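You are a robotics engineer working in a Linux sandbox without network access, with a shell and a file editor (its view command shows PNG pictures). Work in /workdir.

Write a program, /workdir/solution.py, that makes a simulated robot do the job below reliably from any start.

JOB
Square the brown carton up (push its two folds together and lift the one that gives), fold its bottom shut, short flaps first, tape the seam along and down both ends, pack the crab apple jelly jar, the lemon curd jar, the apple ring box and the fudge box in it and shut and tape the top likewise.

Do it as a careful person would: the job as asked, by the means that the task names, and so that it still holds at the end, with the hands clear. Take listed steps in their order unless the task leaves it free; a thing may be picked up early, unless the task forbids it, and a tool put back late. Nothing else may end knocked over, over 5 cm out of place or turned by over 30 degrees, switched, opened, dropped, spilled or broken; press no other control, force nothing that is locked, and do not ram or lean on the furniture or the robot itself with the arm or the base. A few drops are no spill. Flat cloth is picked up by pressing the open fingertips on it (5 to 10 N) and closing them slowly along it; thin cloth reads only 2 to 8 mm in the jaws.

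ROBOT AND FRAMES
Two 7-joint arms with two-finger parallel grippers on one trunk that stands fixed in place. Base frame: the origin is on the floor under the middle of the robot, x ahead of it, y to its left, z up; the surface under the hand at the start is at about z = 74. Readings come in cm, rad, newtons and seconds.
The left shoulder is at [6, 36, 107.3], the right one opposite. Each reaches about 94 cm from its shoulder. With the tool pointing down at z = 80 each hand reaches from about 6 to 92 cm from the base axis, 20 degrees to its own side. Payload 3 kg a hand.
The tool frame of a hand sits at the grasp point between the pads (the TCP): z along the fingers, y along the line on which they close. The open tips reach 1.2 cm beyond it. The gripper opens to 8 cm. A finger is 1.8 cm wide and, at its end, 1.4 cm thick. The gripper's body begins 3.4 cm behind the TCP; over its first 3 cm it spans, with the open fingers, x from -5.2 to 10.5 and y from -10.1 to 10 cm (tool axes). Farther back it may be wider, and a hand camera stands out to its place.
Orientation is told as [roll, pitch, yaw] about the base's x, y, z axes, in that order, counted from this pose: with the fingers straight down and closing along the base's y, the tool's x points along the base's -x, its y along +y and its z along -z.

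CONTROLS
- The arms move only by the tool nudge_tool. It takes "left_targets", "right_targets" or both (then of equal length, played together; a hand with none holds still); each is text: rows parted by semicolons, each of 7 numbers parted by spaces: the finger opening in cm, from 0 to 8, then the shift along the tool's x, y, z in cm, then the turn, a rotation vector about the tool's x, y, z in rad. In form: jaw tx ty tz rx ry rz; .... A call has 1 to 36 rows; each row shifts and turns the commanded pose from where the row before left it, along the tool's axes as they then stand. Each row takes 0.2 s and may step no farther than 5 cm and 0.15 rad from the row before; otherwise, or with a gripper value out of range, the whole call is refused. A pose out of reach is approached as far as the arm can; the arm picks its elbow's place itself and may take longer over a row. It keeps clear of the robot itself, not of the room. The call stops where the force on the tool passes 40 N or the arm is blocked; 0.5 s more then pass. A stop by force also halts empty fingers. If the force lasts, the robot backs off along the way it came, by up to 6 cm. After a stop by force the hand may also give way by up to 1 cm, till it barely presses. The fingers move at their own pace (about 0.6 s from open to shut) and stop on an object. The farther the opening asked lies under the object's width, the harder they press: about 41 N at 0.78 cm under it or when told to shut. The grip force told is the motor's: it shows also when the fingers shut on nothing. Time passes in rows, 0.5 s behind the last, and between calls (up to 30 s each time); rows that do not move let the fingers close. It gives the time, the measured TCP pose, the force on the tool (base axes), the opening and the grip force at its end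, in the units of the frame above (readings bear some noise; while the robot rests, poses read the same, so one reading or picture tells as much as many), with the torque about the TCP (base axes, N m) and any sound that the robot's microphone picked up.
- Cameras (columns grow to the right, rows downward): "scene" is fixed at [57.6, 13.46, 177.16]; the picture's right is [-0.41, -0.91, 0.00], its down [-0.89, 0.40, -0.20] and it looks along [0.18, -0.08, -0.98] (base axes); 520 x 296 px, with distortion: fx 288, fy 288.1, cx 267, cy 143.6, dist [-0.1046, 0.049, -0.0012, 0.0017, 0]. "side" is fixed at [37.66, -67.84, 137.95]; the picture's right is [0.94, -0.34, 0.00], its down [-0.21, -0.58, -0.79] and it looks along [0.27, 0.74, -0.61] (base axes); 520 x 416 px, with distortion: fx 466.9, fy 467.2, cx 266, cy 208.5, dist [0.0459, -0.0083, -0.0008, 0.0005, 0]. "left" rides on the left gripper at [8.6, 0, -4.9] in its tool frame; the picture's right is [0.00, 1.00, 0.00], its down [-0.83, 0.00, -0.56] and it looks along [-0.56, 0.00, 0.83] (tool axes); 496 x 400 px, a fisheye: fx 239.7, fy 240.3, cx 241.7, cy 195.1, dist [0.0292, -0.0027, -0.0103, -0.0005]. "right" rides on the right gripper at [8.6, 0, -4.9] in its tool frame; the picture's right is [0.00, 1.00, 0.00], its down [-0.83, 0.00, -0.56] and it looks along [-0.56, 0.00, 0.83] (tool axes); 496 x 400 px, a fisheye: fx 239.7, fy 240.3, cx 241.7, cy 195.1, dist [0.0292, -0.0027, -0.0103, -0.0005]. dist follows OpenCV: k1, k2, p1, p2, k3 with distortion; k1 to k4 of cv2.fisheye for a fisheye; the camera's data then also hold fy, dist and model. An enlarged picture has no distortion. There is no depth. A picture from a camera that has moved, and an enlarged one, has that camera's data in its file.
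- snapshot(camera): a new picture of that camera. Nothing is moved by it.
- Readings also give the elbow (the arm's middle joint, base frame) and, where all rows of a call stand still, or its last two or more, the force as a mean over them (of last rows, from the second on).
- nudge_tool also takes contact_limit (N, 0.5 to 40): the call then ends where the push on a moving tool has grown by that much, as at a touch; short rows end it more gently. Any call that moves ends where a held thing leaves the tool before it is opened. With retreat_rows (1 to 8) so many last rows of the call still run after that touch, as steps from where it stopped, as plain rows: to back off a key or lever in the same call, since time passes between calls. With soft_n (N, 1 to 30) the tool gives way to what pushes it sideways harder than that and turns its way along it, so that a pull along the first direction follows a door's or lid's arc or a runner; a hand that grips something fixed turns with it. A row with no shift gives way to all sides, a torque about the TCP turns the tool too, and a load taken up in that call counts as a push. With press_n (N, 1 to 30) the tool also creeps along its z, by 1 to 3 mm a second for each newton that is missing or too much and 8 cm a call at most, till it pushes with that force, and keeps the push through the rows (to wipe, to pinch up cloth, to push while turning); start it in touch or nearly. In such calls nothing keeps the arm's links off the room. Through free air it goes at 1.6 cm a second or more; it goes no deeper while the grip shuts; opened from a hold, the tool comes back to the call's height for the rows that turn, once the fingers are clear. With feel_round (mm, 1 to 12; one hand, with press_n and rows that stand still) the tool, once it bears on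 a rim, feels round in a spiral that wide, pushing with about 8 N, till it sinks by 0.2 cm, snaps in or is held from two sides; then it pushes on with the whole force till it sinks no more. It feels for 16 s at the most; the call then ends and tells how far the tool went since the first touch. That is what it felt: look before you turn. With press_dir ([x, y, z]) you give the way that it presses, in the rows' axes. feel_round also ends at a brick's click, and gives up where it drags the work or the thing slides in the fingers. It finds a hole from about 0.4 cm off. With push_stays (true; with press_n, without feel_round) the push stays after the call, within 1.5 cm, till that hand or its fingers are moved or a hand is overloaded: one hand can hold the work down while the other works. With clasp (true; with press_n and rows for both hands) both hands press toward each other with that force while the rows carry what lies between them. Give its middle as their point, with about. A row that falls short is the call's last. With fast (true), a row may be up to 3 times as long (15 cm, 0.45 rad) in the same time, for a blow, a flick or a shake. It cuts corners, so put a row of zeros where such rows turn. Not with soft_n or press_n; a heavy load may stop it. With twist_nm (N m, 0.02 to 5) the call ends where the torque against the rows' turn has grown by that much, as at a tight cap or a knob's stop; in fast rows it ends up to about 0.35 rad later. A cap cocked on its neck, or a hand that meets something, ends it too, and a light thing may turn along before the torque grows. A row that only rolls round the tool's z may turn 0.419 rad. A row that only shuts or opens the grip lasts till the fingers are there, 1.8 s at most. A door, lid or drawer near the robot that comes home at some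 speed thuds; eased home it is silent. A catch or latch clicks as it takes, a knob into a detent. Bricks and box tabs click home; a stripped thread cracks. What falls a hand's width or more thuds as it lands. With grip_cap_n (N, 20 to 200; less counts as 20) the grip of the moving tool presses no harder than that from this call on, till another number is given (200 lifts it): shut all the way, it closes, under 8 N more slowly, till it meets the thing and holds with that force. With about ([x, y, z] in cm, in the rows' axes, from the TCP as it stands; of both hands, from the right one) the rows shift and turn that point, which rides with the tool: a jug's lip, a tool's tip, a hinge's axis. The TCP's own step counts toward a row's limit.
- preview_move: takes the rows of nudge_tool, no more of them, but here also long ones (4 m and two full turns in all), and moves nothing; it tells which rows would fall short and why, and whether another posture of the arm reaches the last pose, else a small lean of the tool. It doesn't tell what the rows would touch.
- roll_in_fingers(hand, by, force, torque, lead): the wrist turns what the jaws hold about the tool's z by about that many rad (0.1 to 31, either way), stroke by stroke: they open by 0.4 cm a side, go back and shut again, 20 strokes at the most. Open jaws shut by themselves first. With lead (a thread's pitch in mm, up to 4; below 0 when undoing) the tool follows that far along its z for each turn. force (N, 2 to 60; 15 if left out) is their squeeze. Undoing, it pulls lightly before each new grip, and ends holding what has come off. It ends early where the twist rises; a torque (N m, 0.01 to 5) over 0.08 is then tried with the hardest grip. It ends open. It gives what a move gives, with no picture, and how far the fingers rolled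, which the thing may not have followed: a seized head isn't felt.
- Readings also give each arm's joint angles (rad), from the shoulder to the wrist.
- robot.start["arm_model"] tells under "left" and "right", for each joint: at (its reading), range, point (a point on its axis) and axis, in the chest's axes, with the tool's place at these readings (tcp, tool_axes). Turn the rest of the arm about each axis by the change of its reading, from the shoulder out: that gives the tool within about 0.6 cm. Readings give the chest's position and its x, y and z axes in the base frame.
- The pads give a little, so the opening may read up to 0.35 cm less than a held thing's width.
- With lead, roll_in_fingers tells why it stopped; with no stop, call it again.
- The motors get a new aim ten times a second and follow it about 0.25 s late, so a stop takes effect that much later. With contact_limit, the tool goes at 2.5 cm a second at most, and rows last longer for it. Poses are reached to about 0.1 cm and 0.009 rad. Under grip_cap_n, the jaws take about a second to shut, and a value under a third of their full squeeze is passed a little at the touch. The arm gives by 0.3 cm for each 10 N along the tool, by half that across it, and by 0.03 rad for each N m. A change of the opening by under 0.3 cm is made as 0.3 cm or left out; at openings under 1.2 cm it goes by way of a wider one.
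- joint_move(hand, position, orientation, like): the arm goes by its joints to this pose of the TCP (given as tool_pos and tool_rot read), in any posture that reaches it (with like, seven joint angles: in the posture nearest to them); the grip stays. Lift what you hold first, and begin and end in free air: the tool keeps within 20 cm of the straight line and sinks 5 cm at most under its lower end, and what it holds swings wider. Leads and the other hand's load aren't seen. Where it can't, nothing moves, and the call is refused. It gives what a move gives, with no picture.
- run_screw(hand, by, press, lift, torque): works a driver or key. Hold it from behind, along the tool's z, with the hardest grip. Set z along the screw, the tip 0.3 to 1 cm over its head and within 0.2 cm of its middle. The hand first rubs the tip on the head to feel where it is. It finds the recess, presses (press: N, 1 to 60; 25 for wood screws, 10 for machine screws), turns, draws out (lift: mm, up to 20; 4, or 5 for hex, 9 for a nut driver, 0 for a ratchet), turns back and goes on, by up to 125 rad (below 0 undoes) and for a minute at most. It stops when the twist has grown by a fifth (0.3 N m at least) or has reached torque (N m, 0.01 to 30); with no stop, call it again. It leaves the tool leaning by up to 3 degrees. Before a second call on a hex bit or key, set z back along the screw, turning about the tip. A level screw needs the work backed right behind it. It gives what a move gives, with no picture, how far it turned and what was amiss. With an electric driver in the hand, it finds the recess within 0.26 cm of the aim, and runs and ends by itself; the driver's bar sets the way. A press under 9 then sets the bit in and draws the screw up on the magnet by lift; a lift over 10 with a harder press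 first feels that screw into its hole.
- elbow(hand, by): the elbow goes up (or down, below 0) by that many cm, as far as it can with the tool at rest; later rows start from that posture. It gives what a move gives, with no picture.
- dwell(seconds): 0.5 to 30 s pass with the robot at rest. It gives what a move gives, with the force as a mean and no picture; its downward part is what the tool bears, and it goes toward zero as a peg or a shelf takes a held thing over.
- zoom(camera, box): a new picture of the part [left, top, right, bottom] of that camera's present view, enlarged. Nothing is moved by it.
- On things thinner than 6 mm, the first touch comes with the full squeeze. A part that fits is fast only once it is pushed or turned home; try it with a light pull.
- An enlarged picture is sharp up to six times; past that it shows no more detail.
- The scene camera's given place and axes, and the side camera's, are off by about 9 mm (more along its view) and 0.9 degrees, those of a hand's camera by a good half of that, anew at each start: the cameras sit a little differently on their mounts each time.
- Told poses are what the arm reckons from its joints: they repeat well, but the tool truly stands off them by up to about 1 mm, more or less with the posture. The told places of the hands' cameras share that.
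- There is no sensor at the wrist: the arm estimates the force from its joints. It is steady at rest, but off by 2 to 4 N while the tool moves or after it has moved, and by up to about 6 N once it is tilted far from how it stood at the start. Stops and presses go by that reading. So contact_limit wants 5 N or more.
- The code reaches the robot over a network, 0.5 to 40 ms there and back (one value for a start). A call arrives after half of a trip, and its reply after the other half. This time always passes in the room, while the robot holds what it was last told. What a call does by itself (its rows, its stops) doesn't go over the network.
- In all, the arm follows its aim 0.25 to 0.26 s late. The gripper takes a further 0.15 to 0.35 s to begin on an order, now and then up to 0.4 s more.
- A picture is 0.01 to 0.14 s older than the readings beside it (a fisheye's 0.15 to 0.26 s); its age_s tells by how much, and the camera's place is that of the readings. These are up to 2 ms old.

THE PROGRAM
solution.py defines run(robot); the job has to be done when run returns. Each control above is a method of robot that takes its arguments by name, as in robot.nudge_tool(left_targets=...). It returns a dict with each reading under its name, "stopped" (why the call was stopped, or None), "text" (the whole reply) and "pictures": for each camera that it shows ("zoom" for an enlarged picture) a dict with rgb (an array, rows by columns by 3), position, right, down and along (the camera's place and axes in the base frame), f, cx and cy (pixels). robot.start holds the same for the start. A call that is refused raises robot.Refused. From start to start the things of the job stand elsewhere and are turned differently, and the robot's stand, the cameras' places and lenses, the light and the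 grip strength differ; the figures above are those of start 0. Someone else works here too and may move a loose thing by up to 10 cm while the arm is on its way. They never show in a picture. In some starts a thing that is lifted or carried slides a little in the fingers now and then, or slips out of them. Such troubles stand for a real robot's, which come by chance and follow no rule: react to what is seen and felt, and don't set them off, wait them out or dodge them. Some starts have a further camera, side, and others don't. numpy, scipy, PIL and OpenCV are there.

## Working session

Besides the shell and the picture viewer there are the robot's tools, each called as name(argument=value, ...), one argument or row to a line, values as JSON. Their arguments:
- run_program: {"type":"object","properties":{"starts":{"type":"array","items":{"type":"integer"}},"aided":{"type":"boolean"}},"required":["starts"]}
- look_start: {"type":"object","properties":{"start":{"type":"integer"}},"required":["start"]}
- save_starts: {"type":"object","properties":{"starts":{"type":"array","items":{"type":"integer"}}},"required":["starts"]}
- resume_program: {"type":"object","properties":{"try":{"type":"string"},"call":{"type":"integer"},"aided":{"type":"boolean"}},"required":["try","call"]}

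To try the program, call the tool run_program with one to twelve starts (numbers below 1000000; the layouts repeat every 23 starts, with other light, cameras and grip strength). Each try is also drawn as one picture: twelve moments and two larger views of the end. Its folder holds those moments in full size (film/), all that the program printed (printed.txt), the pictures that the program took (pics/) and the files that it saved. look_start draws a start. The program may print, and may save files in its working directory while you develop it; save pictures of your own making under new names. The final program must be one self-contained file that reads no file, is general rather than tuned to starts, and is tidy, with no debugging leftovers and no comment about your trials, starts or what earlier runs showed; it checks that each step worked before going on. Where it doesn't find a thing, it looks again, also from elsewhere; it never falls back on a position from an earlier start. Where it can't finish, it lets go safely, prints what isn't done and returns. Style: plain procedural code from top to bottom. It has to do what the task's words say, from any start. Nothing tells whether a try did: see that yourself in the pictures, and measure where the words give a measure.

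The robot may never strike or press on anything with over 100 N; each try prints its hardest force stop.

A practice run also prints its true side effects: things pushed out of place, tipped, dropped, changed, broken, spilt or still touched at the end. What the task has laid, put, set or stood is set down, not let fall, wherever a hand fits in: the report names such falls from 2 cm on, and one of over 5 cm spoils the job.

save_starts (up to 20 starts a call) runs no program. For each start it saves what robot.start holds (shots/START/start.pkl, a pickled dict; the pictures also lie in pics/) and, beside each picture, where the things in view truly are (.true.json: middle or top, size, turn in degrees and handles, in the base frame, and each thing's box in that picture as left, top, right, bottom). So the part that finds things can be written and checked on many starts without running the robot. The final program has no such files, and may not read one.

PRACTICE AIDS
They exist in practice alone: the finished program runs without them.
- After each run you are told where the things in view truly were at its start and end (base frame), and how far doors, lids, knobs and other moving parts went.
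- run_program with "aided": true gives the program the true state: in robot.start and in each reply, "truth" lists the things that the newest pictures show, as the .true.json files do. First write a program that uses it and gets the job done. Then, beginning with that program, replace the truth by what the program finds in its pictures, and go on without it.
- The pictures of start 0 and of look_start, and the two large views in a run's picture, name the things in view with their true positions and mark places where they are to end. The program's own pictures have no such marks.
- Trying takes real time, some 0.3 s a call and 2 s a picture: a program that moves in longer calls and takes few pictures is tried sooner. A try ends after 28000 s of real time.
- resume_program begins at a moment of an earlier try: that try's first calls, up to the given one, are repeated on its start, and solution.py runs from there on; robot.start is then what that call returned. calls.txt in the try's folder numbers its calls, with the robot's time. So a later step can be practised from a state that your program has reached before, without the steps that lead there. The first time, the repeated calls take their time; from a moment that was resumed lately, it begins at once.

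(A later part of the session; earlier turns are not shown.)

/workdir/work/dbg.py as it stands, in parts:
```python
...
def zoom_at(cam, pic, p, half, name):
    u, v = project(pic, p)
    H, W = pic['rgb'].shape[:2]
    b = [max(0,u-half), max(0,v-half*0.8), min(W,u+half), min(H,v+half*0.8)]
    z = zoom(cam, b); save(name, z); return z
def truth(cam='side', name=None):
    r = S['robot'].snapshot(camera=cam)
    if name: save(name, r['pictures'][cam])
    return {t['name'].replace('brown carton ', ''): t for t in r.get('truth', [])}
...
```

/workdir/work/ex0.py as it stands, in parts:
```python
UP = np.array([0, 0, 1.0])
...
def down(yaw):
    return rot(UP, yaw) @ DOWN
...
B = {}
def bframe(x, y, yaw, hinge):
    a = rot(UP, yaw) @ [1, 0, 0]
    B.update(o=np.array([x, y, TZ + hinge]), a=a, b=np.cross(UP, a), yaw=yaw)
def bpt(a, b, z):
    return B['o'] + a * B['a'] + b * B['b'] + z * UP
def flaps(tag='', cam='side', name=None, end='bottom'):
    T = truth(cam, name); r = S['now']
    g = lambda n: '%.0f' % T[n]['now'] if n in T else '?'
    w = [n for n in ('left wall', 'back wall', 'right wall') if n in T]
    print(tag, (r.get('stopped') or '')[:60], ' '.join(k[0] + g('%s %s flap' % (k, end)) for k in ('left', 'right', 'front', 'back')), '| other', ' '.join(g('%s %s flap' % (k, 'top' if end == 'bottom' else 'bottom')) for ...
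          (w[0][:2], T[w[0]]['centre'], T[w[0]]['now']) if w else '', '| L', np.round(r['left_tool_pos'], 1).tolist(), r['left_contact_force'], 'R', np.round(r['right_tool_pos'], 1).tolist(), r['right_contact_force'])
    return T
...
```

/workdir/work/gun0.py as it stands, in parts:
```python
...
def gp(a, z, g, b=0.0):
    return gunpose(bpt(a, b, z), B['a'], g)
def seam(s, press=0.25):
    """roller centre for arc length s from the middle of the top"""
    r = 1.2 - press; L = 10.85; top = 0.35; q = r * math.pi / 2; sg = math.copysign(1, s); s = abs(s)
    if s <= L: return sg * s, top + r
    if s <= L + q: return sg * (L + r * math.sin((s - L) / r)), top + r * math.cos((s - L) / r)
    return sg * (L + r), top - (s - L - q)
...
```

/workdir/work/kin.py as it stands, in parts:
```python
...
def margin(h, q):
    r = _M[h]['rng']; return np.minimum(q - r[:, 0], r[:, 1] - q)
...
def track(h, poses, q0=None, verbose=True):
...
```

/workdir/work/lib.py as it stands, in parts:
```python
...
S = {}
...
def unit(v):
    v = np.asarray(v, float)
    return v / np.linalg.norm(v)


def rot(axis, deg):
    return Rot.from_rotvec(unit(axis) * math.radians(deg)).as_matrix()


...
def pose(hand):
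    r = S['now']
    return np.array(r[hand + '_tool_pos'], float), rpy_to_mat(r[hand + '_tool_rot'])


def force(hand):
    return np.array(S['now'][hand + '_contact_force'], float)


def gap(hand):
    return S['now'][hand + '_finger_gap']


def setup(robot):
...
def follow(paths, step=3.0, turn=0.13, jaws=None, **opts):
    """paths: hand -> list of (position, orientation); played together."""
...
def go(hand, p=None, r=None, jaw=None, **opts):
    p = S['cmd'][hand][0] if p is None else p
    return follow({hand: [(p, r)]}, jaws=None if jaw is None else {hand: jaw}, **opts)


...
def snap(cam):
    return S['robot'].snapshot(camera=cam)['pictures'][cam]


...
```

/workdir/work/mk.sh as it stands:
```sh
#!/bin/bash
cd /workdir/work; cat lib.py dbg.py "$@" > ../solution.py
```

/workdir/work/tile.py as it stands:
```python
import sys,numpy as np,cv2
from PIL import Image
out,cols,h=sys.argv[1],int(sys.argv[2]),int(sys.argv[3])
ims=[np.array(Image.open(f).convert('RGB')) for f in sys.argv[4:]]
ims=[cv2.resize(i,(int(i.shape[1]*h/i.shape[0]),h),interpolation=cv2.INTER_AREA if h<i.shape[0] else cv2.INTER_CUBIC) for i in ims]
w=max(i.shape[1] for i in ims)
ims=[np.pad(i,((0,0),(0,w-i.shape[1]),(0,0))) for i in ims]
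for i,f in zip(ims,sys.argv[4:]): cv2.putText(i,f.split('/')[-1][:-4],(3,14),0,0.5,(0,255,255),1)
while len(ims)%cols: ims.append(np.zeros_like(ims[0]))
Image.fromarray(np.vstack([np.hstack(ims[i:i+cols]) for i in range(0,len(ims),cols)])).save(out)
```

resume_program(
  try="037_start42",
  call=148,
  aided=true,
)

```text
start 42: the program ran to its end; ended at 342 s after 19 calls; force stops 0; side effects: parcel gun is still touched; picture: runs/041_start42/film.png
truly, at the start (base frame, cm): brown carton middle [73.0, 7.5, 74.2], turned -90.0 degrees; crab apple jelly jar middle [56.5, 19.7, 77.1], turned 68.0 degrees; brown carton inside top [68.8, 7.5, 81.8], turned -90.0 degrees; lemon curd jar middle [60.6, -26.9, 77.1], turned -67.0 degrees; apple ring box middle [79.4, 26.6, 77.0], turned -119.0 degrees; fudge box middle [72.1, -30.3, 76.0], turned -144.0 degrees; brown carton right bottom flap middle [64.8, -10.5, 74.4], turned to -0.0 degrees (shut 90.0, open 0.0); brown carton right wall middle [73.0, -10.6, 74.4], turned to 2.0 degrees (shut 90.0, open 0.0); brown carton back bottom flap middle [64.4, -7.5, 75.1], turned to 0.0 degrees (shut 90.0, open 0.0); brown carton back wall middle [73.0, -7.5, 75.1], turned to 178.0 degrees (shut 90.0, open 0.0); brown carton right top flap middle [81.2, -10.5, 74.4], turned to -0.0 degrees (shut 90.0, open 0.0); brown carton back top flap middle [81.6, -7.5, 75.1], turned to 0.0 degrees (shut 90.0, open 0.0); brown carton left bottom flap middle [64.8, 10.5, 74.8], turned to 0.0 degrees (shut 90.0, open 0.0); brown carton front bottom flap middle [64.4, 7.5, 74.2], turned to 0.0 degrees (shut 90.0, open 0.0); brown carton left wall middle [73.0, 10.5, 74.8], turned to 2.0 degrees (shut 90.0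, open 0.0); brown carton front top flap middle [81.6, 7.5, 74.2], turned to 0.0 degrees (shut 90.0, open 0.0)
truly, at the end (base frame, cm): brown carton middle [65.9, -7.6, 86.4], turned 0.0 degrees; crab apple jelly jar middle [59.9, 55.1, 77.1], turned 68.0 degrees; lemon curd jar middle [58.0, -56.0, 77.1], turned -67.0 degrees; apple ring box middle [71.9, 55.1, 77.0], turned -180.0 degrees; fudge box middle [67.9, -56.0, 76.0], turned -180.0 degrees; red tape gun middle [59.6, 36.7, 104.2], turned 0.0 degrees; brown carton front bottom flap middle [65.9, -4.7, 93.8], turned to 47.9 degrees (shut 90.0, open 0.0); brown carton left bottom flap middle [59.4, -0.1, 90.9], turned to 88.7 degrees (shut 90.0, open 0.0); brown carton right bottom flap middle [73.1, 0.3, 90.9], turned to 88.7 degrees (shut 90.0, open 0.0); brown carton back bottom flap middle [66.6, 4.9, 93.7], turned to 49.2 degrees (shut 90.0, open 0.0); brown carton left wall middle [55.6, 0.1, 86.4], turned to 87.4 degrees (shut 90.0, open 0.0); brown carton right wall middle [76.9, 0.1, 86.4], turned to 87.4 degrees (shut 90.0, open 0.0); brown carton front top flap middle [65.9, -7.5, 77.8], turned to 1.6 degrees (shut 90.0, open 0.0); brown carton back wall middle [66.6, 7.8, 86.4], turned to 92.6 degrees (shut 90.0, open 0.0); brown carton left top flap middle [55.6, 0.1, 78.2], turned to 0.0 degrees (shut 90.0, open 0.0); brown carton right top flap middle [76.9, 0.1, 78.2], turned to -0.0 degrees (shut 90.0, open 0.0)
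truly, parts that move: brown carton right bottom flap turns from 90 (shut) to 0 (open) degrees: -0 at the start, -0 to 88.7 on the way, 88.7 at the end; brown carton right wall turns from 90 (shut) to 0 (open) degrees: 2 at the start, 2 to 87.4 on the way, 87.4 at the end; brown carton back bottom flap turns from 90 (shut) to 0 (open) degrees: 0 at the start, 0 to 49.2 on the way, 49.2 at the end; brown carton back wall turns from 90 (shut) to 0 (open) degrees: 178 at the start, 92.6 to 178 on the way, 92.6 at the end; brown carton right top flap turns from 90 (shut) to 0 (open) degrees: -0 at the start, -0 to -0 on the way, -0 at the end; brown carton back top flap turns from 90 (shut) to 0 (open) degrees: 0 at the start, 0 to 1.7 on the way, 1.7 at the end; brown carton left bottom flap turns from 90 (shut) to 0 (open) degrees: 0 at the start, 0 to 88.7 on the way, 88.7 at the end; brown carton front bottom flap turns from 90 (shut) to 0 (open) degrees: 0 at the start, 0 to 47.9 on the way, 47.9 at the end
76.2 [68.5, 37.08, 76.26] [-0.6, -0.2, 2.4] [-0.04, -0.08, -0.01]
75.9 [68.5, 37.11, 75.96] [-0.2, -0.2, 2.1] [0.07, -0.12, 0.05]
75.7 [68.49, 37.1, 75.75] [-0.2, -0.2, 2.4] [-0.02, -0.09, 0.08]
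75.5 [68.49, 37.09, 75.57] [-2.8, -0.1, 7.2] [0.13, -0.09, 0.12]
shut H [-4.89, -0.09, -1.29] C [4.41, -1.83, -1.33] z 75.59 F [-2.2, 1.4, 5.0] M [-0.28, -0.07, 0.07] 2.21 27.0
up H [-4.88, -0.05, -1.2] C [4.41, -1.78, -1.29] z 80.0 F [-0.1, -0.3, -5.3] M [-0.07, 0.3, 0.04] 2.21 27.2
up2 H [-4.4, -0.05, -2.42] C [4.59, -1.79, -0.11] z 103.98 F [0.1, 0.0, -4.2] M [-0.09, 0.45, 0.02] 2.21 27.0
[-0.902, -0.218, 0.897, 2.306, 0.201, 0.983, -3.276]
```

```bash
cd /workdir/work; tail -1 ../runs/041_start42/calls.txt; cat >> gun0.py <<'E'
G = {}
def gunfit(sign=-1):
    for cam in ('side', 'scene', 'left', 'right'):
        T = truth(cam)
        if 'red tape gun' in T: break
    g = T['red tape gun']; p, R = pose('left')
    H = R.T @ (np.array(g['handles'][0]) - p); d = R.T @ (np.array(g['centre']) - np.array(g['handles'][0]))
    u = unit([d[0], 0, d[2]]); v = np.array([0, sign, 0.]); H[1] = 0
    G.update(R=np.column_stack([u, v, np.cross(u, v)]), p=H + 23.55 * u - 3.35 * v)
    print('gun in hand: tilt %.1f' % math.degrees(math.atan2(u[2], abs(u[0]))), np.round(G['p'], 2))
def gunpose(roller, travel, lean):
    t=unit(travel); a=math.radians(lean)
    u=-(UP*math.cos(a)+t*math.sin(a)); v=-(t*math.cos(a)-UP*math.sin(a))
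    M = np.column_stack([u, v, np.cross(u, v)]) @ G['R'].T
    return np.array(roller, float) - M @ G['p'], M
def gshow(tag, name=None, cam='side'):
    T = truth(cam, name); r = S['now']
    w = [n for n in ('left wall', 'right wall') if n in T]
    p, R = pose('left'); ro = p + R @ G['p'] - B['o']
    g = T.get('red tape gun')
    print(tag, (r.get('stopped') or '')[:70], 'ro', np.round([ro @ B['a'], ro @ B['b'], ro[2]], 2).tolist(), 'F', r['left_contact_force'], 'M', r['left_moment'], gap('left'), 'RF', r['right_contact_force'],
          ' '.join('%.0f' % T[n]['now'] for n in ('front bottom flap', 'back bottom flap') if n in T), (w[0][:2], T[w[0]]['centre']) if w else '', [l for l in r['text'].split('\n') if 'sound' in l or 'hear' in l], [n for n in T if 'tape' in n and 'gun' not in n],
          np.round(R.T @ (np.array(g['centre']) - p), 1).tolist() if g else '')
    return T
def holder(a, z, lean=0):
    M = rot(B['b'], lean) @ down(B['yaw'] + 180)
    return bpt(a, 0, z) - M @ [0.88, 0, 1.2], M
E
cat > e19.py <<'E'
def run(robot):
    setup(robot)
    bframe(66.25, 0.1, 0, 17.2)
    gunfit()
    go('left', *gp(-16, 4, -20, 20), step=2, turn=0.08)
    go('right', *holder(8.5, 8, 0), jaw=5)
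    go('right', *holder(8.5, 5.5, 0), step=1.5)
    go('right', *holder(8.5, 0.2, 0), step=0.5)
    go('left', *gp(-16, -2, -30), step=1.5)
    gunfit()
    go('left', *gp(*seam(-17, -0.6), -30), step=1)
    gshow('held', 'held')
    for pr in (-0.2, 0.1, 0.4):
        go('left', *gp(*seam(-17, pr), -30), step=0.2)
        gshow('press %.2f' % pr)
    for s in (-16, -14, -12.5):
        go('left', *gp(*seam(s, 0.4), -30), step=0.4)
        gshow('s %.1f' % s, 's%d' % -s)
    follow({'left': [gp(*seam(s, 0.4), -30) for s in np.arange(-12.25, -9.9, 0.25)]}, step=0.4)
    gshow('corner', 'corner')
    for s in (-7, -5):
        go('left', *gp(*seam(s, 0.4), -25), step=0.4)
        gshow('s %.1f' % s, 's%d' % -s)
    pic = snap('side'); zoom_at('side', pic, bpt(-8, 0, 0), 70, 'z')
E
./mk.sh ex0.py gun0.py e19.py
```

```text
167 341.7 s snapshot
```

resume_program(
  try="041_start42",
  call=167,
  aided=true,
)

```text
start 42: the program ran to its end; ended at 374 s after 29 calls; force stops 0; side effects: preserves carton back bottom is still touched; preserves carton front bottom is still touched; parcel gun is still touched; picture: runs/042_start42/film.png
truly, at the start (base frame, cm): brown carton middle [73.0, 7.5, 74.2], turned -90.0 degrees; crab apple jelly jar middle [56.5, 19.7, 77.1], turned 68.0 degrees; brown carton inside top [68.8, 7.5, 81.8], turned -90.0 degrees; lemon curd jar middle [60.6, -26.9, 77.1], turned -67.0 degrees; apple ring box middle [79.4, 26.6, 77.0], turned -119.0 degrees; fudge box middle [72.1, -30.3, 76.0], turned -144.0 degrees; brown carton right bottom flap middle [64.8, -10.5, 74.4], turned to -0.0 degrees (shut 90.0, open 0.0); brown carton right wall middle [73.0, -10.6, 74.4], turned to 2.0 degrees (shut 90.0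, open 0.0); brown carton back bottom flap middle [64.4, -7.5, 75.1], turned to 0.0 degrees (shut 90.0, open 0.0); brown carton back wall middle [73.0, -7.5, 75.1], turned to 178.0 degrees (shut 90.0, open 0.0); brown carton right top flap middle [81.2, -10.5, 74.4], turned to -0.0 degrees (shut 90.0, open 0.0); brown carton back top flap middle [81.6, -7.5, 75.1], turned to 0.0 degrees (shut 90.0, open 0.0); brown carton left bottom flap middle [64.8, 10.5, 74.8], turned to 0.0 degrees (shut 90.0, open 0.0); brown carton front bottom flap middle [64.4, 7.5, 74.2], turned to 0.0 degrees (shut 90.0, open 0.0); brown carton left wall middle [73.0, 10.5, 74.8], turned to 2.0 degrees (shut 90.0, open 0.0); brown carton front top flap middle [81.6, 7.5, 74.2], turned to 0.0 degrees (shut 90.0, open 0.0)
truly, at the end (base frame, cm): brown carton middle [68.1, -7.6, 86.4], turned 0.0 degrees; crab apple jelly jar middle [59.9, 55.1, 77.1], turned 68.0 degrees; brown carton inside top [68.1, 0.1, 90.6], turned 0.0 degrees; lemon curd jar middle [58.0, -56.0, 77.1], turned -67.0 degrees; apple ring box middle [71.9, 55.1, 77.0], turned -180.0 degrees; fudge box middle [67.9, -56.0, 76.0], turned -180.0 degrees; brown carton right bottom flap middle [74.9, 0.1, 90.9], turned to 89.3 degrees (shut 90.0, open 0.0); brown carton front bottom flap middle [68.1, -3.8, 91.7], turned to 83.4 degrees (shut 90.0, open 0.0); red tape gun middle [47.0, -0.2, 103.4], turned 1.0 degrees; brown carton back bottom flap middle [68.0, 4.0, 91.6], turned to 84.0 degrees (shut 90.0, open 0.0); brown carton right wall middle [78.7, 0.1, 86.4], turned to 90.1 degrees (shut 90.0, open 0.0); brown carton back wall middle [68.0, 7.8, 86.4], turned to 89.9 degrees (shut 90.0, open 0.0); brown carton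 left bottom flap middle [61.2, 0.1, 90.9], turned to 89.3 degrees (shut 90.0, open 0.0); brown carton right top flap middle [78.7, 0.1, 78.2], turned to -0.0 degrees (shut 90.0, open 0.0); brown carton left wall middle [57.4, 0.1, 86.4], turned to 90.1 degrees (shut 90.0, open 0.0); brown carton front top flap middle [68.1, -7.5, 77.8], turned to 1.0 degrees (shut 90.0, open 0.0)
truly, parts that move: brown carton right bottom flap turns from 90 (shut) to 0 (open) degrees: -0 at the start, -0 to 89.6 on the way, 89.3 at the end; brown carton right wall turns from 90 (shut) to 0 (open) degrees: 2 at the start, 2 to 90.1 on the way, 90.1 at the end; brown carton back bottom flap turns from 90 (shut) to 0 (open) degrees: 0 at the start, 0 to 84.9 on the way, 84 at the end; brown carton back wall turns from 90 (shut) to 0 (open) degrees: 178 at the start, 89.9 to 178 on the way, 89.9 at the end; brown carton right top flap turns from 90 (shut) to 0 (open) degrees: -0 at the start, -0 to -0 on the way, -0 at the end; brown carton back top flap turns from 90 (shut) to 0 (open) degrees: 0 at the start, 0 to 1.7 on the way, 1.1 at the end; brown carton left bottom flap turns from 90 (shut) to 0 (open) degrees: 0 at the start, 0 to 89.6 on the way, 89.3 at the end; brown carton front bottom flap turns from 90 (shut) to 0 (open) degrees: 0 at the start, 0 to 84.4 on the way, 83.4 at the end
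gun in hand: tilt 14.1 [18.34  3.35  3.28]
gun in hand: tilt 14.1 [18.43  3.35  3.32]
held  ro [-12.59, -0.06, -2.92] F [-1.6, -1.7, -2.3] M [-0.07, -0.15, -0.02] 2.21 RF [0.1, 0.9, 8.2] 84 85 ('le', [55.6, 0.1, 86.4]) [] [] [4.7, -1.8, -0.2]
press -0.20  ro [-12.14, -0.05, -3.57] F [-1.2, -1.4, -1.6] M [0.22, -0.2, 0.16] 2.21 RF [0.4, 1.0, 7.7] 84 85 ('le', [55.6, 0.1, 86.4]) [] [] [4.6, -1.7, -0.1]
press 0.10  ro [-11.99, -0.09, -4.11] F [-2.6, -2.1, -1.5] M [0.18, 0.04, 0.13] 2.21 RF [0.5, 0.5, 7.9] 84 85 ('le', [55.6, 0.1, 86.4]) [] [] [4.7, -1.8, -0.1]
press 0.40  ro [-11.91, -0.12, -4.71] F [-5.6, -2.4, -1.2] M [0.12, 0.31, 0.15] 2.21 RF [1.3, 0.7, 7.6] 84 85 ('le', [55.6, 0.0, 86.4]) ['heard: rip'] [] [4.6, -1.8, -0.2]
s -16.0  ro [-11.86, -0.07, -3.73] F [-3.8, -2.6, -4.8] M [-0.03, 0.26, -0.1] 2.21 RF [2.0, 1.0, 7.5] 84 85 ('le', [55.6, 0.0, 86.4]) [] [] [4.6, -1.8, -0.1]
s -14.0  ro [-11.86, -0.07, -1.72] F [-3.7, -1.4, -4.6] M [-0.09, 0.23, -0.01] 2.21 RF [2.0, 0.7, 7.4] 84 85 ('le', [55.6, 0.0, 86.4]) ['heard: rip'] [] [4.6, -1.8, -0.1]
s -12.5  ro [-11.85, -0.06, -0.19] F [-3.4, -1.6, -4.4] M [-0.16, 0.28, -0.03] 2.21 RF [1.6, 0.6, 7.9] 84 85 ('le', [55.6, 0.0, 86.4]) [] [] [4.6, -1.8, -0.1]
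corner  ro [-10.45, -0.2, 0.99] F [-7.6, -1.8, -0.3] M [-0.07, 0.54, 0.08] 2.23 RF [3.8, 0.4, 7.2] 84 85 ('le', [56.0, 0.1, 86.4]) [] [] [4.6, -1.9, -0.1]
SHORT ['left hand out of reach, approached as far as the arm can: row 11 (row 11: the arm would meet the other arm; short by 0.4 cm and 0.0 rad)']
s -7.0  ro [-8.08, -0.43, 1.49] F [-17.5, -2.7, 14.0] M [-0.03, 0.53, 0.23] 2.35 RF [5.0, 0.9, 6.2] 83 84 ('le', [57.4, 0.1, 86.4]) [] [] [4.4, -2.2, -0.2]
SHORT ['left hand out of reach, approached as far as the arm can: row 1 (row 1: the arm would meet the other arm; short by 0.4 cm and 0.0 rad)']
s -5.0  ro [-8.08, -0.45, 1.49] F [-17.4, -2.7, 14.0] M [-0.04, 0.52, 0.22] 2.34 RF [5.1, 0.9, 6.2] 83 84 ('le', [57.4, 0.1, 86.4]) [] [] [4.4, -2.2, -0.2]
```

```bash
cd /workdir/runs/042_start42; python3 ../../work/tile.py ../../work/t.png 2 520 s12.png z.png
```

```text
(no output)
```

View /workdir/work/t.png

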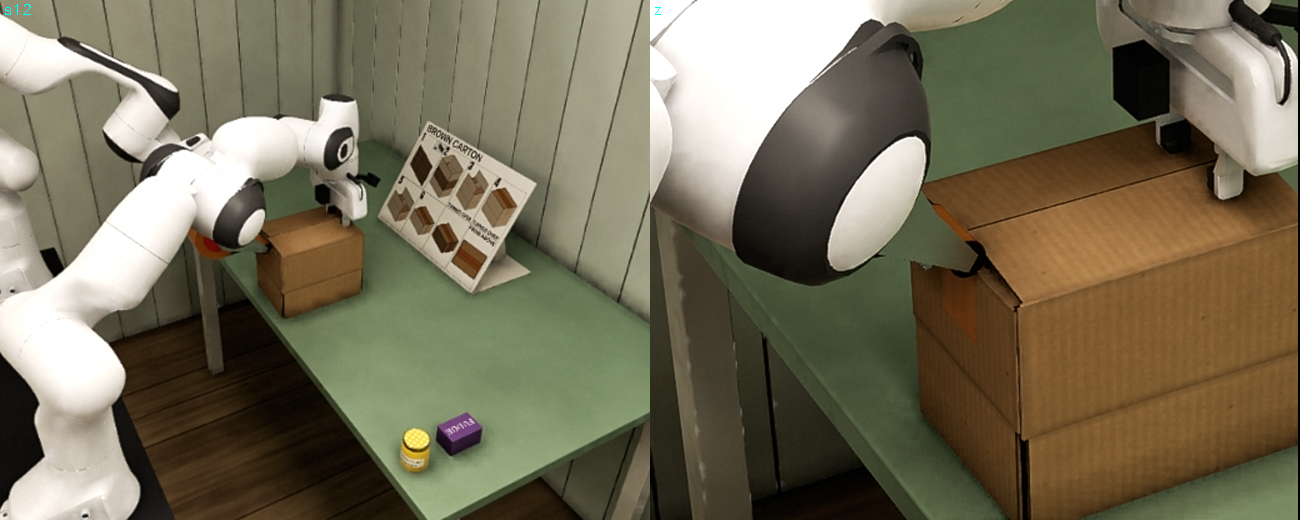

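```bash
cd /workdir/work
grep -n "nudge\|snap" ../runs/042_start42/calls.txt | tail -16 | tr '\n' ';'; cat > k4.py <<'E'
from kin import *
exec(open('ex0.py').read()); exec(open('gun0.py').read()); exec(open('col.py').read())
def grip(tilt, flip, at=5.0, depth=0.0):
    t=math.radians(tilt)
    if flip: u=np.array([math.cos(t),0,math.sin(t)]); v=np.array([0,-1.,0])
    else: u=np.array([-math.cos(t),0,math.sin(t)]); v=np.array([0,1.,0])
    w=np.cross(u,v)
    G.update(R=np.column_stack([u,v,w]), p=(23.55-at)*u-3.35*v+depth*w)
path=[(0,0),(-10,-20),(-17,-20),(-12,-20),(-5,-20),(0,0),(5,10),(10,40),(12,50),(17,50),(17,35)]
for tilt,flip in ((0,0),(20,1),(45,1),(45,0)):
  grip(tilt,flip)
  for hinge in (17.1,10):
    out=[]
    for yaw in (0,20,40,60,90):
      for xy in ((64,0),(64,12),(64,24)):
        bframe(*xy,yaw,hinge)
        q0=[0.007, 0.188, 0.305, 2.243, 2.068, 1.124, 0.585-3.14*flip]
        r=track('left',[gp(*seam(s),g) for s,g in path],q0,False)
        e=max(x[1] for x in r); m=min(margin('left',x[0]).min() for x in r)
        out.append('%d/%d:%s'%(yaw,xy[1],'%.2f'%m if e<0.3 else 'X%.0f'%e))
    print(tilt,flip,hinge,' '.join(out))
E
python3 k4.py
```

```text
180:180 361.6 s snapshot;181:181 362.8 s nudge_tool;182:182 362.8 s snapshot;183:183 364.0 s nudge_tool;184:184 364.0 s snapshot;185:185 365.7 s nudge_tool;186:186 365.7 s snapshot;187:187 367.2 s nudge_tool;188:188 367.2 s snapshot;189:189 369.9 s nudge_tool;190:190 369.9 s snapshot;191:191 372.8 s nudge_tool;192:192 372.9 s snapshot;193:193 373.8 s nudge_tool;194:194 373.8 s snapshot;195:195 374.0 s snapshot;0 0 17.1 0/0:X10 0/12:X6 0/24:X5 20/0:0.20 20/12:0.18 20/24:0.13 40/0:X11 40/12:X2 40/24:0.25 60/0:X31 60/12:X25 60/24:X15 90/0:X13 90/12:X42 90/24:X46
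0 0 10 0/0:X8 0/12:X5 0/24:X9 20/0:0.29 20/12:0.27 20/24:0.19 40/0:X7 40/12:X2 40/24:0.24 60/0:X8 60/12:X21 60/24:X15 90/0:X9 90/12:X7 90/24:X29
20 1 17.1 0/0:X11 0/12:X8 0/24:X9 20/0:0.26 20/12:0.36 20/24:0.18 40/0:0.15 40/12:0.13 40/24:0.25 60/0:0.43 60/12:X9 60/24:0.15 90/0:X30 90/12:X9 90/24:0.19
20 1 10 0/0:X10 0/12:X9 0/24:X9 20/0:0.17 20/12:0.35 20/24:X47 40/0:X1 40/12:X9 40/24:0.09 60/0:0.23 60/12:0.12 60/24:X20 90/0:X26 90/12:X6 90/24:X27
45 1 17.1 0/0:X18 0/12:X18 0/24:X18 20/0:X8 20/12:X8 20/24:X10 40/0:0.67 40/12:0.30 40/24:0.43 60/0:X27 60/12:0.64 60/24:0.41 90/0:X44 90/12:X49 90/24:X20
45 1 10 0/0:X18 0/12:X16 0/24:X16 20/0:X8 20/12:X7 20/24:X8 40/0:0.55 40/12:0.59 40/24:0.46 60/0:X22 60/12:X38 60/24:0.13 90/0:X39 90/12:X44 90/24:X12
45 0 17.1 0/0:X25 0/12:X21 0/24:X19 20/0:X19 20/12:X16 20/24:X16 40/0:X6 40/12:X5 40/24:X6 60/0:X27 60/12:X11 60/24:X2 90/0:X45 90/12:X49 90/24:X20
45 0 10 0/0:X22 0/12:X19 0/24:X18 20/0:X16 20/12:X12 20/24:X14 40/0:X55 40/12:X2 40/24:X2 60/0:X21 60/12:X10 60/24:X2 90/0:X41 90/12:X44 90/24:X12
```

```bash
cd /workdir/work; cat >> gun0.py <<'E'
def gset(tilt, p):
    t = math.radians(tilt); u = np.array([math.cos(t), 0, math.sin(t)]); v = np.array([0, -1.0, 0])
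    G.update(R=np.column_stack([u, v, np.cross(u, v)]), p=np.array(p))
E
cat > e20.py <<'E'
def run(robot):
    setup(robot)
    bframe(66.25, 0.1, 0, 17.05)
    gset(14.1, [18.43, 3.35, 3.32])
    for z in (0.1, -0.1, -0.3):
        go('right', *holder(8.5, z, 0), step=0.2)
        gshow('hold %.1f' % (S['now']['right_tool_pos'][2] - 1.2))
    follow({'left': [gp(-12.0, 1.0, -30), gp(-11.6, 2.0, -30), gp(-10.6, 2.2, -30), gp(-9.8, 1.3, -30)]}, step=0.4)
    gshow('corner', 'corner')
    go('left', *gp(-8.3, 1.3, -25), step=0.4)
    gshow('in')
    print(S['now']['left_joint angles'], S['now']['right_joint angles'], S['now']['left_elbow'], S['now']['right_elbow'])
    go('right', *holder(8.5, 2, 0), step=0.5)
    gshow('holder up')
    follow({'right': [holder(8.5, 6, 0), (bpt(0, -25, 10), None)]})
    for s in (-4, 0, 4):
        go('left', *gp(s, 1.3, -20), step=0.5)
        gshow('s %.1f' % s)
    pic = snap('side'); zoom_at('side', pic, bpt(-2, 0, 2), 70, 'z0')
    for g in (-30, -40, -45, -50, -55):
        go('left', *gp(4, 1.3, g), step=0.5, turn=0.05)
        gshow('g %d' % g)
    zoom_at('side', pic, bpt(-2, 0, 2), 70, 'z1')
E
./mk.sh ex0.py gun0.py e20.py
```

```text
(no output)
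```

resume_program(
  try="042_start42",
  call=188,
  aided=true,
)

```text
start 42: the program ran to its end; ended at 396 s after 32 calls; force stops 2, the hardest at 42 N; side effects: parcel gun is still touched; picture: runs/043_start42/film.png
truly, at the start (base frame, cm): brown carton middle [73.0, 7.5, 74.2], turned -90.0 degrees; crab apple jelly jar middle [56.5, 19.7, 77.1], turned 68.0 degrees; brown carton inside top [68.8, 7.5, 81.8], turned -90.0 degrees; lemon curd jar middle [60.6, -26.9, 77.1], turned -67.0 degrees; apple ring box middle [79.4, 26.6, 77.0], turned -119.0 degrees; fudge box middle [72.1, -30.3, 76.0], turned -144.0 degrees; brown carton right bottom flap middle [64.8, -10.5, 74.4], turned to -0.0 degrees (shut 90.0, open 0.0); brown carton right wall middle [73.0, -10.6, 74.4], turned to 2.0 degrees (shut 90.0, open 0.0); brown carton back bottom flap middle [64.4, -7.5, 75.1], turned to 0.0 degrees (shut 90.0, open 0.0); brown carton back wall middle [73.0, -7.5, 75.1], turned to 178.0 degrees (shut 90.0, open 0.0); brown carton right top flap middle [81.2, -10.5, 74.4], turned to -0.0 degrees (shut 90.0, open 0.0); brown carton back top flap middle [81.6, -7.5, 75.1], turned to 0.0 degrees (shut 90.0, open 0.0); brown carton left bottom flap middle [64.8, 10.5, 74.8], turned to 0.0 degrees (shut 90.0, open 0.0); brown carton front bottom flap middle [64.4, 7.5, 74.2], turned to 0.0 degrees (shut 90.0, open 0.0); brown carton left wall middle [73.0, 10.5, 74.8], turned to 2.0 degrees (shut 90.0, open 0.0); brown carton front top flap middle [81.6, 7.5, 74.2], turned to 0.0 degrees (shut 90.0, open 0.0)
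truly, at the end (base frame, cm): brown carton middle [65.8, -7.4, 86.4], turned 0.0 degrees; crab apple jelly jar middle [59.9, 55.1, 77.1], turned 68.0 degrees; brown carton inside top [65.8, 0.3, 90.6], turned 0.0 degrees; lemon curd jar middle [58.0, -56.0, 77.1], turned -67.0 degrees; fudge box middle [67.9, -56.0, 76.0], turned -180.0 degrees; red tape gun middle [55.7, -0.3, 100.0], turned 5.0 degrees; brown carton left bottom flap middle [59.3, 0.1, 90.8], turned to 89.8 degrees (shut 90.0, open 0.0); brown carton front bottom flap middle [65.8, -3.6, 91.2], turned to 90.1 degrees (shut 90.0, open 0.0); brown carton left wall middle [55.5, 0.3, 86.4], turned to 87.4 degrees (shut 90.0, open 0.0); brown carton back bottom flap middle [66.5, 4.1, 91.3], turned to 89.2 degrees (shut 90.0, open 0.0); brown carton right bottom flap middle [73.0, 0.4, 90.8], turned to 89.8 degrees (shut 90.0, open 0.0); brown carton back wall middle [66.5, 7.9, 86.4], turned to 92.6 degrees (shut 90.0, open 0.0); brown carton left top flap middle [55.5, 0.3, 78.2], turned to 0.0 degrees (shut 90.0, open 0.0); brown carton front top flap middle [65.8, -7.4, 77.8], turned to -0.4 degrees (shut 90.0, open 0.0); brown carton right wall middle [76.8, 0.3, 86.4], turned to 87.4 degrees (shut 90.0, open 0.0); brown carton back top flap middle [66.5, 7.9, 77.8], turned to 1.0 degrees (shut 90.0, open 0.0)
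truly, parts that move: brown carton right bottom flap turns from 90 (shut) to 0 (open) degrees: -0 at the start, -0 to 90 on the way, 89.8 at the end; brown carton right wall turns from 90 (shut) to 0 (open) degrees: 2 at the start, 2 to 87.4 on the way, 87.4 at the end; brown carton back bottom flap turns from 90 (shut) to 0 (open) degrees: 0 at the start, 0 to 90.3 on the way, 89.2 at the end; brown carton back wall turns from 90 (shut) to 0 (open) degrees: 178 at the start, 92.6 to 178 on the way, 92.6 at the end; brown carton right top flap turns from 90 (shut) to 0 (open) degrees: -0 at the start, -0 to -0 on the way, -0 at the end; brown carton back top flap turns from 90 (shut) to 0 (open) degrees: 0 at the start, 0 to 2 on the way, 1 at the end; brown carton left bottom flap turns from 90 (shut) to 0 (open) degrees: 0 at the start, 0 to 90 on the way, 89.8 at the end; brown carton front bottom flap turns from 90 (shut) to 0 (open) degrees: 0 at the start, 0 to 90.3 on the way, 90.1 at the end
3, -0.05] F [-3.9, -1.2, -3.3] M [-0.06, 0.35, 0.0] 2.21 RF [5.2, -0.3, 11.4] 90 90 ('ri', [77.0, 0.1, 86.4]) [] [] [4.7, -1.8, -0.1]
hold 91.4  ro [-11.87, -0.12, -0.05] F [-3.5, -1.2, -3.8] M [-0.09, 0.35, -0.01] 2.21 RF [4.0, 0.7, 14.3] 90 90 ('ri', [77.0, 0.1, 86.4]) [] [] [4.7, -1.8, -0.1]
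hold 91.4  ro [-11.86, -0.15, -0.04] F [-3.4, -1.4, -4.0] M [-0.11, 0.34, -0.02] 2.21 RF [2.9, 0.2, 16.8] 90 90 ('ri', [77.0, 0.1, 86.4]) [] [] [4.6, -1.9, -0.2]
corner  ro [-9.46, -0.05, 1.6] F [-1.4, -2.1, -1.7] M [0.2, -0.25, 0.21] 2.21 RF [2.7, 0.8, 17.5] 90 90 ('ri', [77.0, 0.2, 86.4]) [] [] [4.6, -1.8, -0.1]
in  ro [-8.01, 0.04, 1.63] F [-1.1, -2.5, -3.8] M [-0.06, -0.37, -0.01] 2.21 RF [2.6, 0.8, 17.3] 90 90 ('ri', [77.0, 0.2, 86.4]) [] [] [4.7, -1.8, -0.1]
[-0.726, -0.328, 1.19, 2.475, 1.998, 1.225, -2.742] [0.265, 0.909, 0.367, 1.105, -0.316, 1.169, -2.522] [5.71, 25.51, 138.19] [33.91, -25.39, 120.6]
holder up  ro [-7.86, -0.01, 1.79] F [-1.1, -2.5, -0.7] M [-0.04, -0.71, 0.0] 2.21 RF [1.2, 0.2, -4.0] 88 88 ('ri', [76.9, 0.1, 86.4]) ['heard: rip'] [] [4.6, -1.7, -0.2]
s -4.0  ro [-3.41, 0.1, 1.77] F [-1.4, -1.5, 0.8] M [0.12, -0.54, 0.13] 2.21 RF [0.4, -2.5, -2.9] 88 88 ('le', [55.5, 0.0, 86.4]) ['heard: rip, rip'] [] [4.6, -1.7, -0.1]
s 0.0  ro [0.38, 0.04, 1.76] F [-1.5, -2.1, -1.3] M [0.01, -0.56, 0.07] 2.21 RF [1.3, -2.7, -2.9] 88 88 ('le', [55.5, 0.0, 86.4]) ['heard: rip'] [] [4.6, -1.8, -0.1]
s 4.0  ro [4.45, 0.03, 1.75] F [-1.6, -2.2, -0.1] M [0.0, -0.65, 0.08] 2.21 RF [1.5, -2.3, -3.0] 88 88 ('le', [55.5, 0.0, 86.4]) ['heard: snap, rip'] [] [4.6, -1.8, -0.1]
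g -30  ro [4.35, 0.07, 1.75] F [-0.1, -2.2, 2.0] M [0.34, -0.62, 0.0] 2.21 RF [1.4, -2.6, -3.2] 88 88 ('le', [55.5, 0.0, 86.4]) [] [] [4.6, -1.8, -0.1]
g -40  ro [4.34, 0.12, 1.93] F [1.5, -2.6, 5.9] M [0.19, -0.5, -0.13] 2.21 RF [1.2, -2.6, -3.4] 88 88 ('le', [55.5, 0.0, 86.4]) [] [] [4.6, -1.8, -0.1]
g -45  ro [4.25, -0.46, 3.0] F [-4.9, -4.0, 36.0] M [0.42, -0.7, -0.19] 2.21 RF [1.1, -2.5, -3.3] 88 88 ('le', [55.5, 0.3, 86.4]) [] [] [4.6, -1.7, -0.4]
g -50 stopped in row 2 (left hand): the force on the tool passed its limit a ro [4.14, -0.69, 2.85] F [-1.0, -0.3, 5.6] M [0.29, -0.24, 0.02] 2.21 RF [0.7, -1.9, -2.1] 89 88 ('le', [55.5, 0.2, 86.4]) [] [] [4.4, -1.7, -0.5]
g -55 stopped in row 5 (left hand): the force on the tool passed its limit a ro [3.99, -1.04, 3.27] F [-0.6, -1.8, 0.3] M [-0.05, -0.25, 0.02] 2.21 RF [1.0, -1.7, -2.5] 90 89 ('le', [55.5, 0.3, 86.4]) [] [] [4.2, -1.7, -0.6]
```

```bash
cd /workdir/runs/043_start42; head -1 printed.txt; python3 ../../work/tile.py ../../work/t.png 2 520 z0.png z1.png
```

```text
hold 91.4  ro [-11.86, -0.13, -0.05] F [-3.9, -1.2, -3.3] M [-0.06, 0.35, 0.0] 2.21 RF [5.2, -0.3, 11.4] 90 90 ('ri', [77.0, 0.1, 86.4]) [] [] [4.7, -1.8, -0.1]
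```

View /workdir/work/t.png

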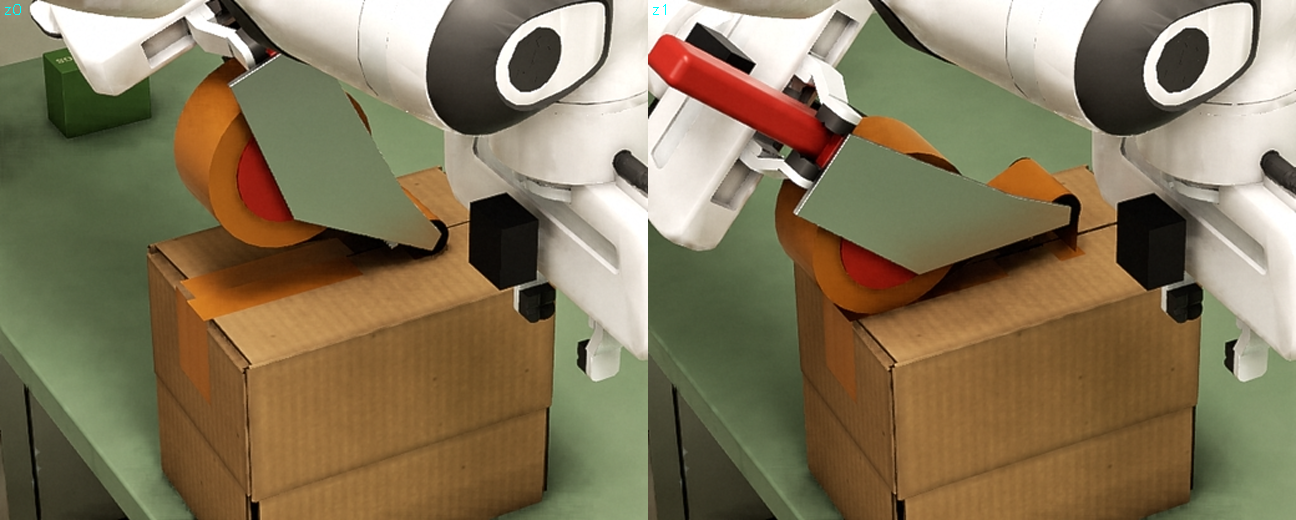

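```bash
cd /workdir/work
sed -n '189,220p' ../runs/043_start42/calls.txt | tr '\n' ';'; cat > e21.py <<'E'
def heard():
    return ' '.join(l for l in S['now']['text'].split('\n') if 'hear' in l)
def ro():
    p, R = pose('left'); q = p + R @ G['p'] - B['o']
    return np.round([q @ B['a'], q[2]], 2).tolist()
def run(robot):
    setup(robot)
    bframe(66.25, 0.1, 0, 17.05)
    gset(14.1, [18.43, 3.35, 3.32])
    a = -3.5
    for g, d in ((-20, (0, 1)), (0, (0, 1)), (15, (0, 1)), (0, (1, 0.3))):
        go('left', *gp(a, 2.6 if g != -20 else 1.2, g), step=1)
        for z in (1.5, 1.2, 0.9):
            go('left', *gp(a, z, g), step=0.3); print(' dn', z, ro(), force('left')[2], heard(), end='')
        a += 2
        go('left', *gp(a, 0.9, g), step=0.5); print('\ng', g, ro(), force('left'), heard())
        for k in (0.8, 1.3, 1.8, 2.5, 3.2, 4, 5, 7):
            go('left', *gp(a + k * d[0], 0.9 + min(k, 0.9) * (1 - d[1]) + k * d[1], g), step=0.5); print('  up', ro(), force('left')[2], heard(), end='')
            if 'snap' in heard(): break
        print()
        a += 0.5
    go('left', *gp(0, 8, 0))
    pic = snap('side'); zoom_at('side', pic, bpt(-2, 0, 2), 60, 'z0')
E
./mk.sh ex0.py gun0.py e21.py
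```

```text
189 368.6 s nudge_tool;190 368.6 s snapshot;191 369.4 s nudge_tool;192 369.4 s snapshot;193 370.2 s nudge_tool;194 370.2 s snapshot;195 373.4 s nudge_tool;196 373.4 s snapshot;197 375.7 s nudge_tool;198 375.8 s snapshot;199 377.3 s nudge_tool;200 377.4 s snapshot;201 380.9 s nudge_tool;202 383.8 s nudge_tool;203 383.8 s snapshot;204 386.0 s nudge_tool;205 386.0 s snapshot;206 388.2 s nudge_tool;207 388.2 s snapshot;208 388.3 s snapshot;209 388.3 s zoom;210 390.4 s nudge_tool;211 390.4 s snapshot;212 392.4 s nudge_tool;213 392.4 s snapshot;214 393.9 s nudge_tool;215 393.9 s snapshot;216 394.9 s nudge_tool;217 394.9 s snapshot;218 396.3 s nudge_tool;219 396.4 s snapshot;220 396.4 s zoom;
```

resume_program(
  try="043_start42",
  call=203,
  aided=true,
)

```text
start 42: the program ran to its end; ended at 441 s after 55 calls; force stops 0; side effects: parcel gun is still touched; picture: runs/044_start42/film.png
truly, at the start (base frame, cm): brown carton middle [73.0, 7.5, 74.2], turned -90.0 degrees; crab apple jelly jar middle [56.5, 19.7, 77.1], turned 68.0 degrees; brown carton inside top [68.8, 7.5, 81.8], turned -90.0 degrees; lemon curd jar middle [60.6, -26.9, 77.1], turned -67.0 degrees; apple ring box middle [79.4, 26.6, 77.0], turned -119.0 degrees; fudge box middle [72.1, -30.3, 76.0], turned -144.0 degrees; brown carton right bottom flap middle [64.8, -10.5, 74.4], turned to -0.0 degrees (shut 90.0, open 0.0); brown carton right wall middle [73.0, -10.6, 74.4], turned to 2.0 degrees (shut 90.0, open 0.0); brown carton back bottom flap middle [64.4, -7.5, 75.1], turned to 0.0 degrees (shut 90.0, open 0.0); brown carton back wall middle [73.0, -7.5, 75.1], turned to 178.0 degrees (shut 90.0, open 0.0); brown carton right top flap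 middle [81.2, -10.5, 74.4], turned to -0.0 degrees (shut 90.0, open 0.0); brown carton back top flap middle [81.6, -7.5, 75.1], turned to 0.0 degrees (shut 90.0, open 0.0); brown carton left bottom flap middle [64.8, 10.5, 74.8], turned to 0.0 degrees (shut 90.0, open 0.0); brown carton front bottom flap middle [64.4, 7.5, 74.2], turned to 0.0 degrees (shut 90.0, open 0.0); brown carton left wall middle [73.0, 10.5, 74.8], turned to 2.0 degrees (shut 90.0, open 0.0); brown carton front top flap middle [81.6, 7.5, 74.2], turned to 0.0 degrees (shut 90.0, open 0.0)
truly, at the end (base frame, cm): brown carton middle [65.9, -7.6, 86.4], turned 0.0 degrees; crab apple jelly jar middle [59.9, 55.1, 77.1], turned 68.0 degrees; brown carton inside top [65.9, 0.0, 90.6], turned 0.0 degrees; lemon curd jar middle [58.0, -56.0, 77.1], turned -67.0 degrees; apple ring box middle [71.9, 55.1, 77.0], turned -180.0 degrees; fudge box middle [67.9, -56.0, 76.0], turned -180.0 degrees; red tape gun middle [61.1, 0.1, 113.3], turned 125.0 degrees; brown carton front bottom flap middle [65.9, -3.8, 91.4], turned to 87.9 degrees (shut 90.0, open 0.0); brown carton back bottom flap middle [66.5, 3.9, 91.3], turned to 88.0 degrees (shut 90.0, open 0.0); brown carton left bottom flap middle [59.3, -0.1, 90.8], turned to 89.6 degrees (shut 90.0, open 0.0); brown carton right bottom flap middle [73.1, 0.2, 90.8], turned to 89.6 degrees (shut 90.0, open 0.0); brown carton front top flap middle [65.9, -7.5, 77.8], turned to 1.4 degrees (shut 90.0, open 0.0); brown carton left wall middle [55.5, 0.0, 86.4], turned to 87.4 degrees (shut 90.0, open 0.0); brown carton right wall middle [76.9, 0.1, 86.4], turned to 87.4 degrees (shut 90.0, open 0.0); brown carton back wall middle [66.5, 7.7, 86.4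], turned to 92.6 degrees (shut 90.0, open 0.0); brown carton left top flap middle [55.5, 0.0, 78.2], turned to 0.0 degrees (shut 90.0, open 0.0)
truly, parts that move: brown carton right bottom flap turns from 90 (shut) to 0 (open) degrees: -0 at the start, -0 to 90 on the way, 89.6 at the end; brown carton right wall turns from 90 (shut) to 0 (open) degrees: 2 at the start, 2 to 87.4 on the way, 87.4 at the end; brown carton back bottom flap turns from 90 (shut) to 0 (open) degrees: 0 at the start, 0 to 90.3 on the way, 88 at the end; brown carton back wall turns from 90 (shut) to 0 (open) degrees: 178 at the start, 92.6 to 178 on the way, 92.6 at the end; brown carton right top flap turns from 90 (shut) to 0 (open) degrees: -0 at the start, -0 to -0 on the way, -0 at the end; brown carton back top flap turns from 90 (shut) to 0 (open) degrees: 0 at the start, 0 to 2 on the way, 1.7 at the end; brown carton left bottom flap turns from 90 (shut) to 0 (open) degrees: 0 at the start, 0 to 90 on the way, 89.6 at the end; brown carton front bottom flap turns from 90 (shut) to 0 (open) degrees: 0 at the start, 0 to 90.3 on the way, 87.9 at the end
 dn 1.5 [-3.56, 1.63] 2.3  dn 1.2 [-3.33, 1.59] 7.4  dn 0.9 [-3.22, 1.37] 8.3 
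g -20 [-1.25, 1.22] [-2.4 -2.2  6.9] heard: rip
  up [-1.61, 1.62] -3.0   up [-1.7, 2.05] -3.9   up [-1.7, 2.58] -4.0   up [-1.7, 3.28] -4.3   up [-1.69, 3.94] -3.9   up [-1.61, 4.79] -4.0   up [-1.64, 5.75] -4.3   up [-1.65, 7.83] -4.7 
 dn 1.5 [-1.13, 1.74] 8.2  dn 1.2 [-1.1, 1.73] 14.4  dn 0.9 [-1.02, 1.73] 21.5 
g 0 [1.0, 1.68] [-4.1 -2.4 20.8] heard: rip
  up [0.97, 1.68] 0.2   up [0.82, 1.98] -3.9   up [0.84, 2.56] -4.4   up [0.85, 3.22] -4.7   up [0.85, 3.93] -4.9   up [0.88, 4.72] -5.0   up [0.84, 5.75] -4.7   up [0.9, 7.74] -4.1 
 dn 1.5 [1.35, 1.72] 7.1 heard: rip dn 1.2 [1.43, 1.71] 13.9  dn 0.9 [1.41, 1.71] 20.5 
g 15 [2.66, 1.64] [-3.4 -2.5 17.8] 
  up [3.05, 1.67] 2.9   up [3.2, 1.99] -3.9   up [3.23, 2.55] -4.9   up [3.26, 3.2] -4.7   up [3.25, 3.89] -4.3   up [3.28, 4.69] -4.1   up [3.32, 5.72] -3.8   up [3.28, 7.67] -4.6 
 dn 1.5 [3.82, 1.67] 7.8 heard: rip dn 1.2 [3.9, 1.68] 15.5  dn 0.9 [3.9, 1.67] 20.4 
g 0 [6.06, 1.65] [-3.9 -2.7 21.3] heard: rip
  up [6.61, 1.67] 5.0   up [7.06, 1.67] -0.9 heard: rip  up [7.54, 1.82] -1.8   up [8.24, 2.03] -2.1   up [8.98, 2.22] -3.2   up [9.79, 2.47] -3.1   up [10.78, 2.71] -1.7   up [12.72, 3.35] -3.5
```

View /workdir/runs/044_start42/z0.png

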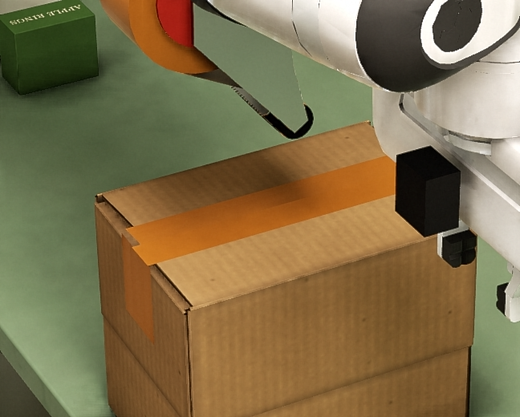

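```bash
cd /workdir/work; cat >> gun0.py <<'E'
def heard():
    return ' '.join(l.replace('heard: ', '') for l in S['now']['text'].split('\n') if 'hear' in l)
def ro():
    p, R = pose('left'); q = p + R @ G['p'] - B['o']
    return '(%.1f %.1f)' % (q @ B['a'], q[2])
def trial(tag, pts, stop=True):
    print('\n' + tag, end=' ')
    for a, z, g in pts:
        go('left', *gp(a, z, g), step=0.7, turn=0.06); print(ro(), '%d' % g, '%.0f/%.0f' % (force('left')[0], force('left')[2]), heard(), end='; ')
        if stop and 'snap' in heard(): return True
E
cat > e22.py <<'E'
def run(robot):
    setup(robot)
    bframe(66.25, 0.1, 0, 17.05)
    gset(14.1, [18.43, 3.35, 3.32])
    trial('T1', [(a, 1.3, -20) for a in (-2.5, -1, 0, 1, 2, 3, 4)])
    pic = snap('side'); zoom_at('side', pic, bpt(0, 0, 2), 50, 'z0')
    trial('T2', [(0, 3, 0), (0, 1.4, 0), (2, 1.4, 0), (2, 2.6, 0), (2, 2.6, -15), (2, 2.6, -30), (3, 2.6, -30), (4, 2.6, -30), (5, 2.6, -30), (6, 2.6, -30), (7, 2.6, -30)])
    zoom_at('side', pic, bpt(3, 0, 2), 50, 'z1')
    trial('T3', [(2, 4, 0), (2, 1.4, 0), (4, 1.4, 0), (4, 5, 0), (4, 8, 0)])
    zoom_at('side', pic, bpt(3, 0, 4), 50, 'z2')
    trial('T3b', [(4, 10, 0), (4, 13, 0), (4, 16, 0), (0, 18, 0), (-6, 20, 0)])
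    zoom_at('side', pic, bpt(3, 0, 8), 70, 'z3')
E
./mk.sh ex0.py gun0.py e22.py
```

```text
(no output)
```

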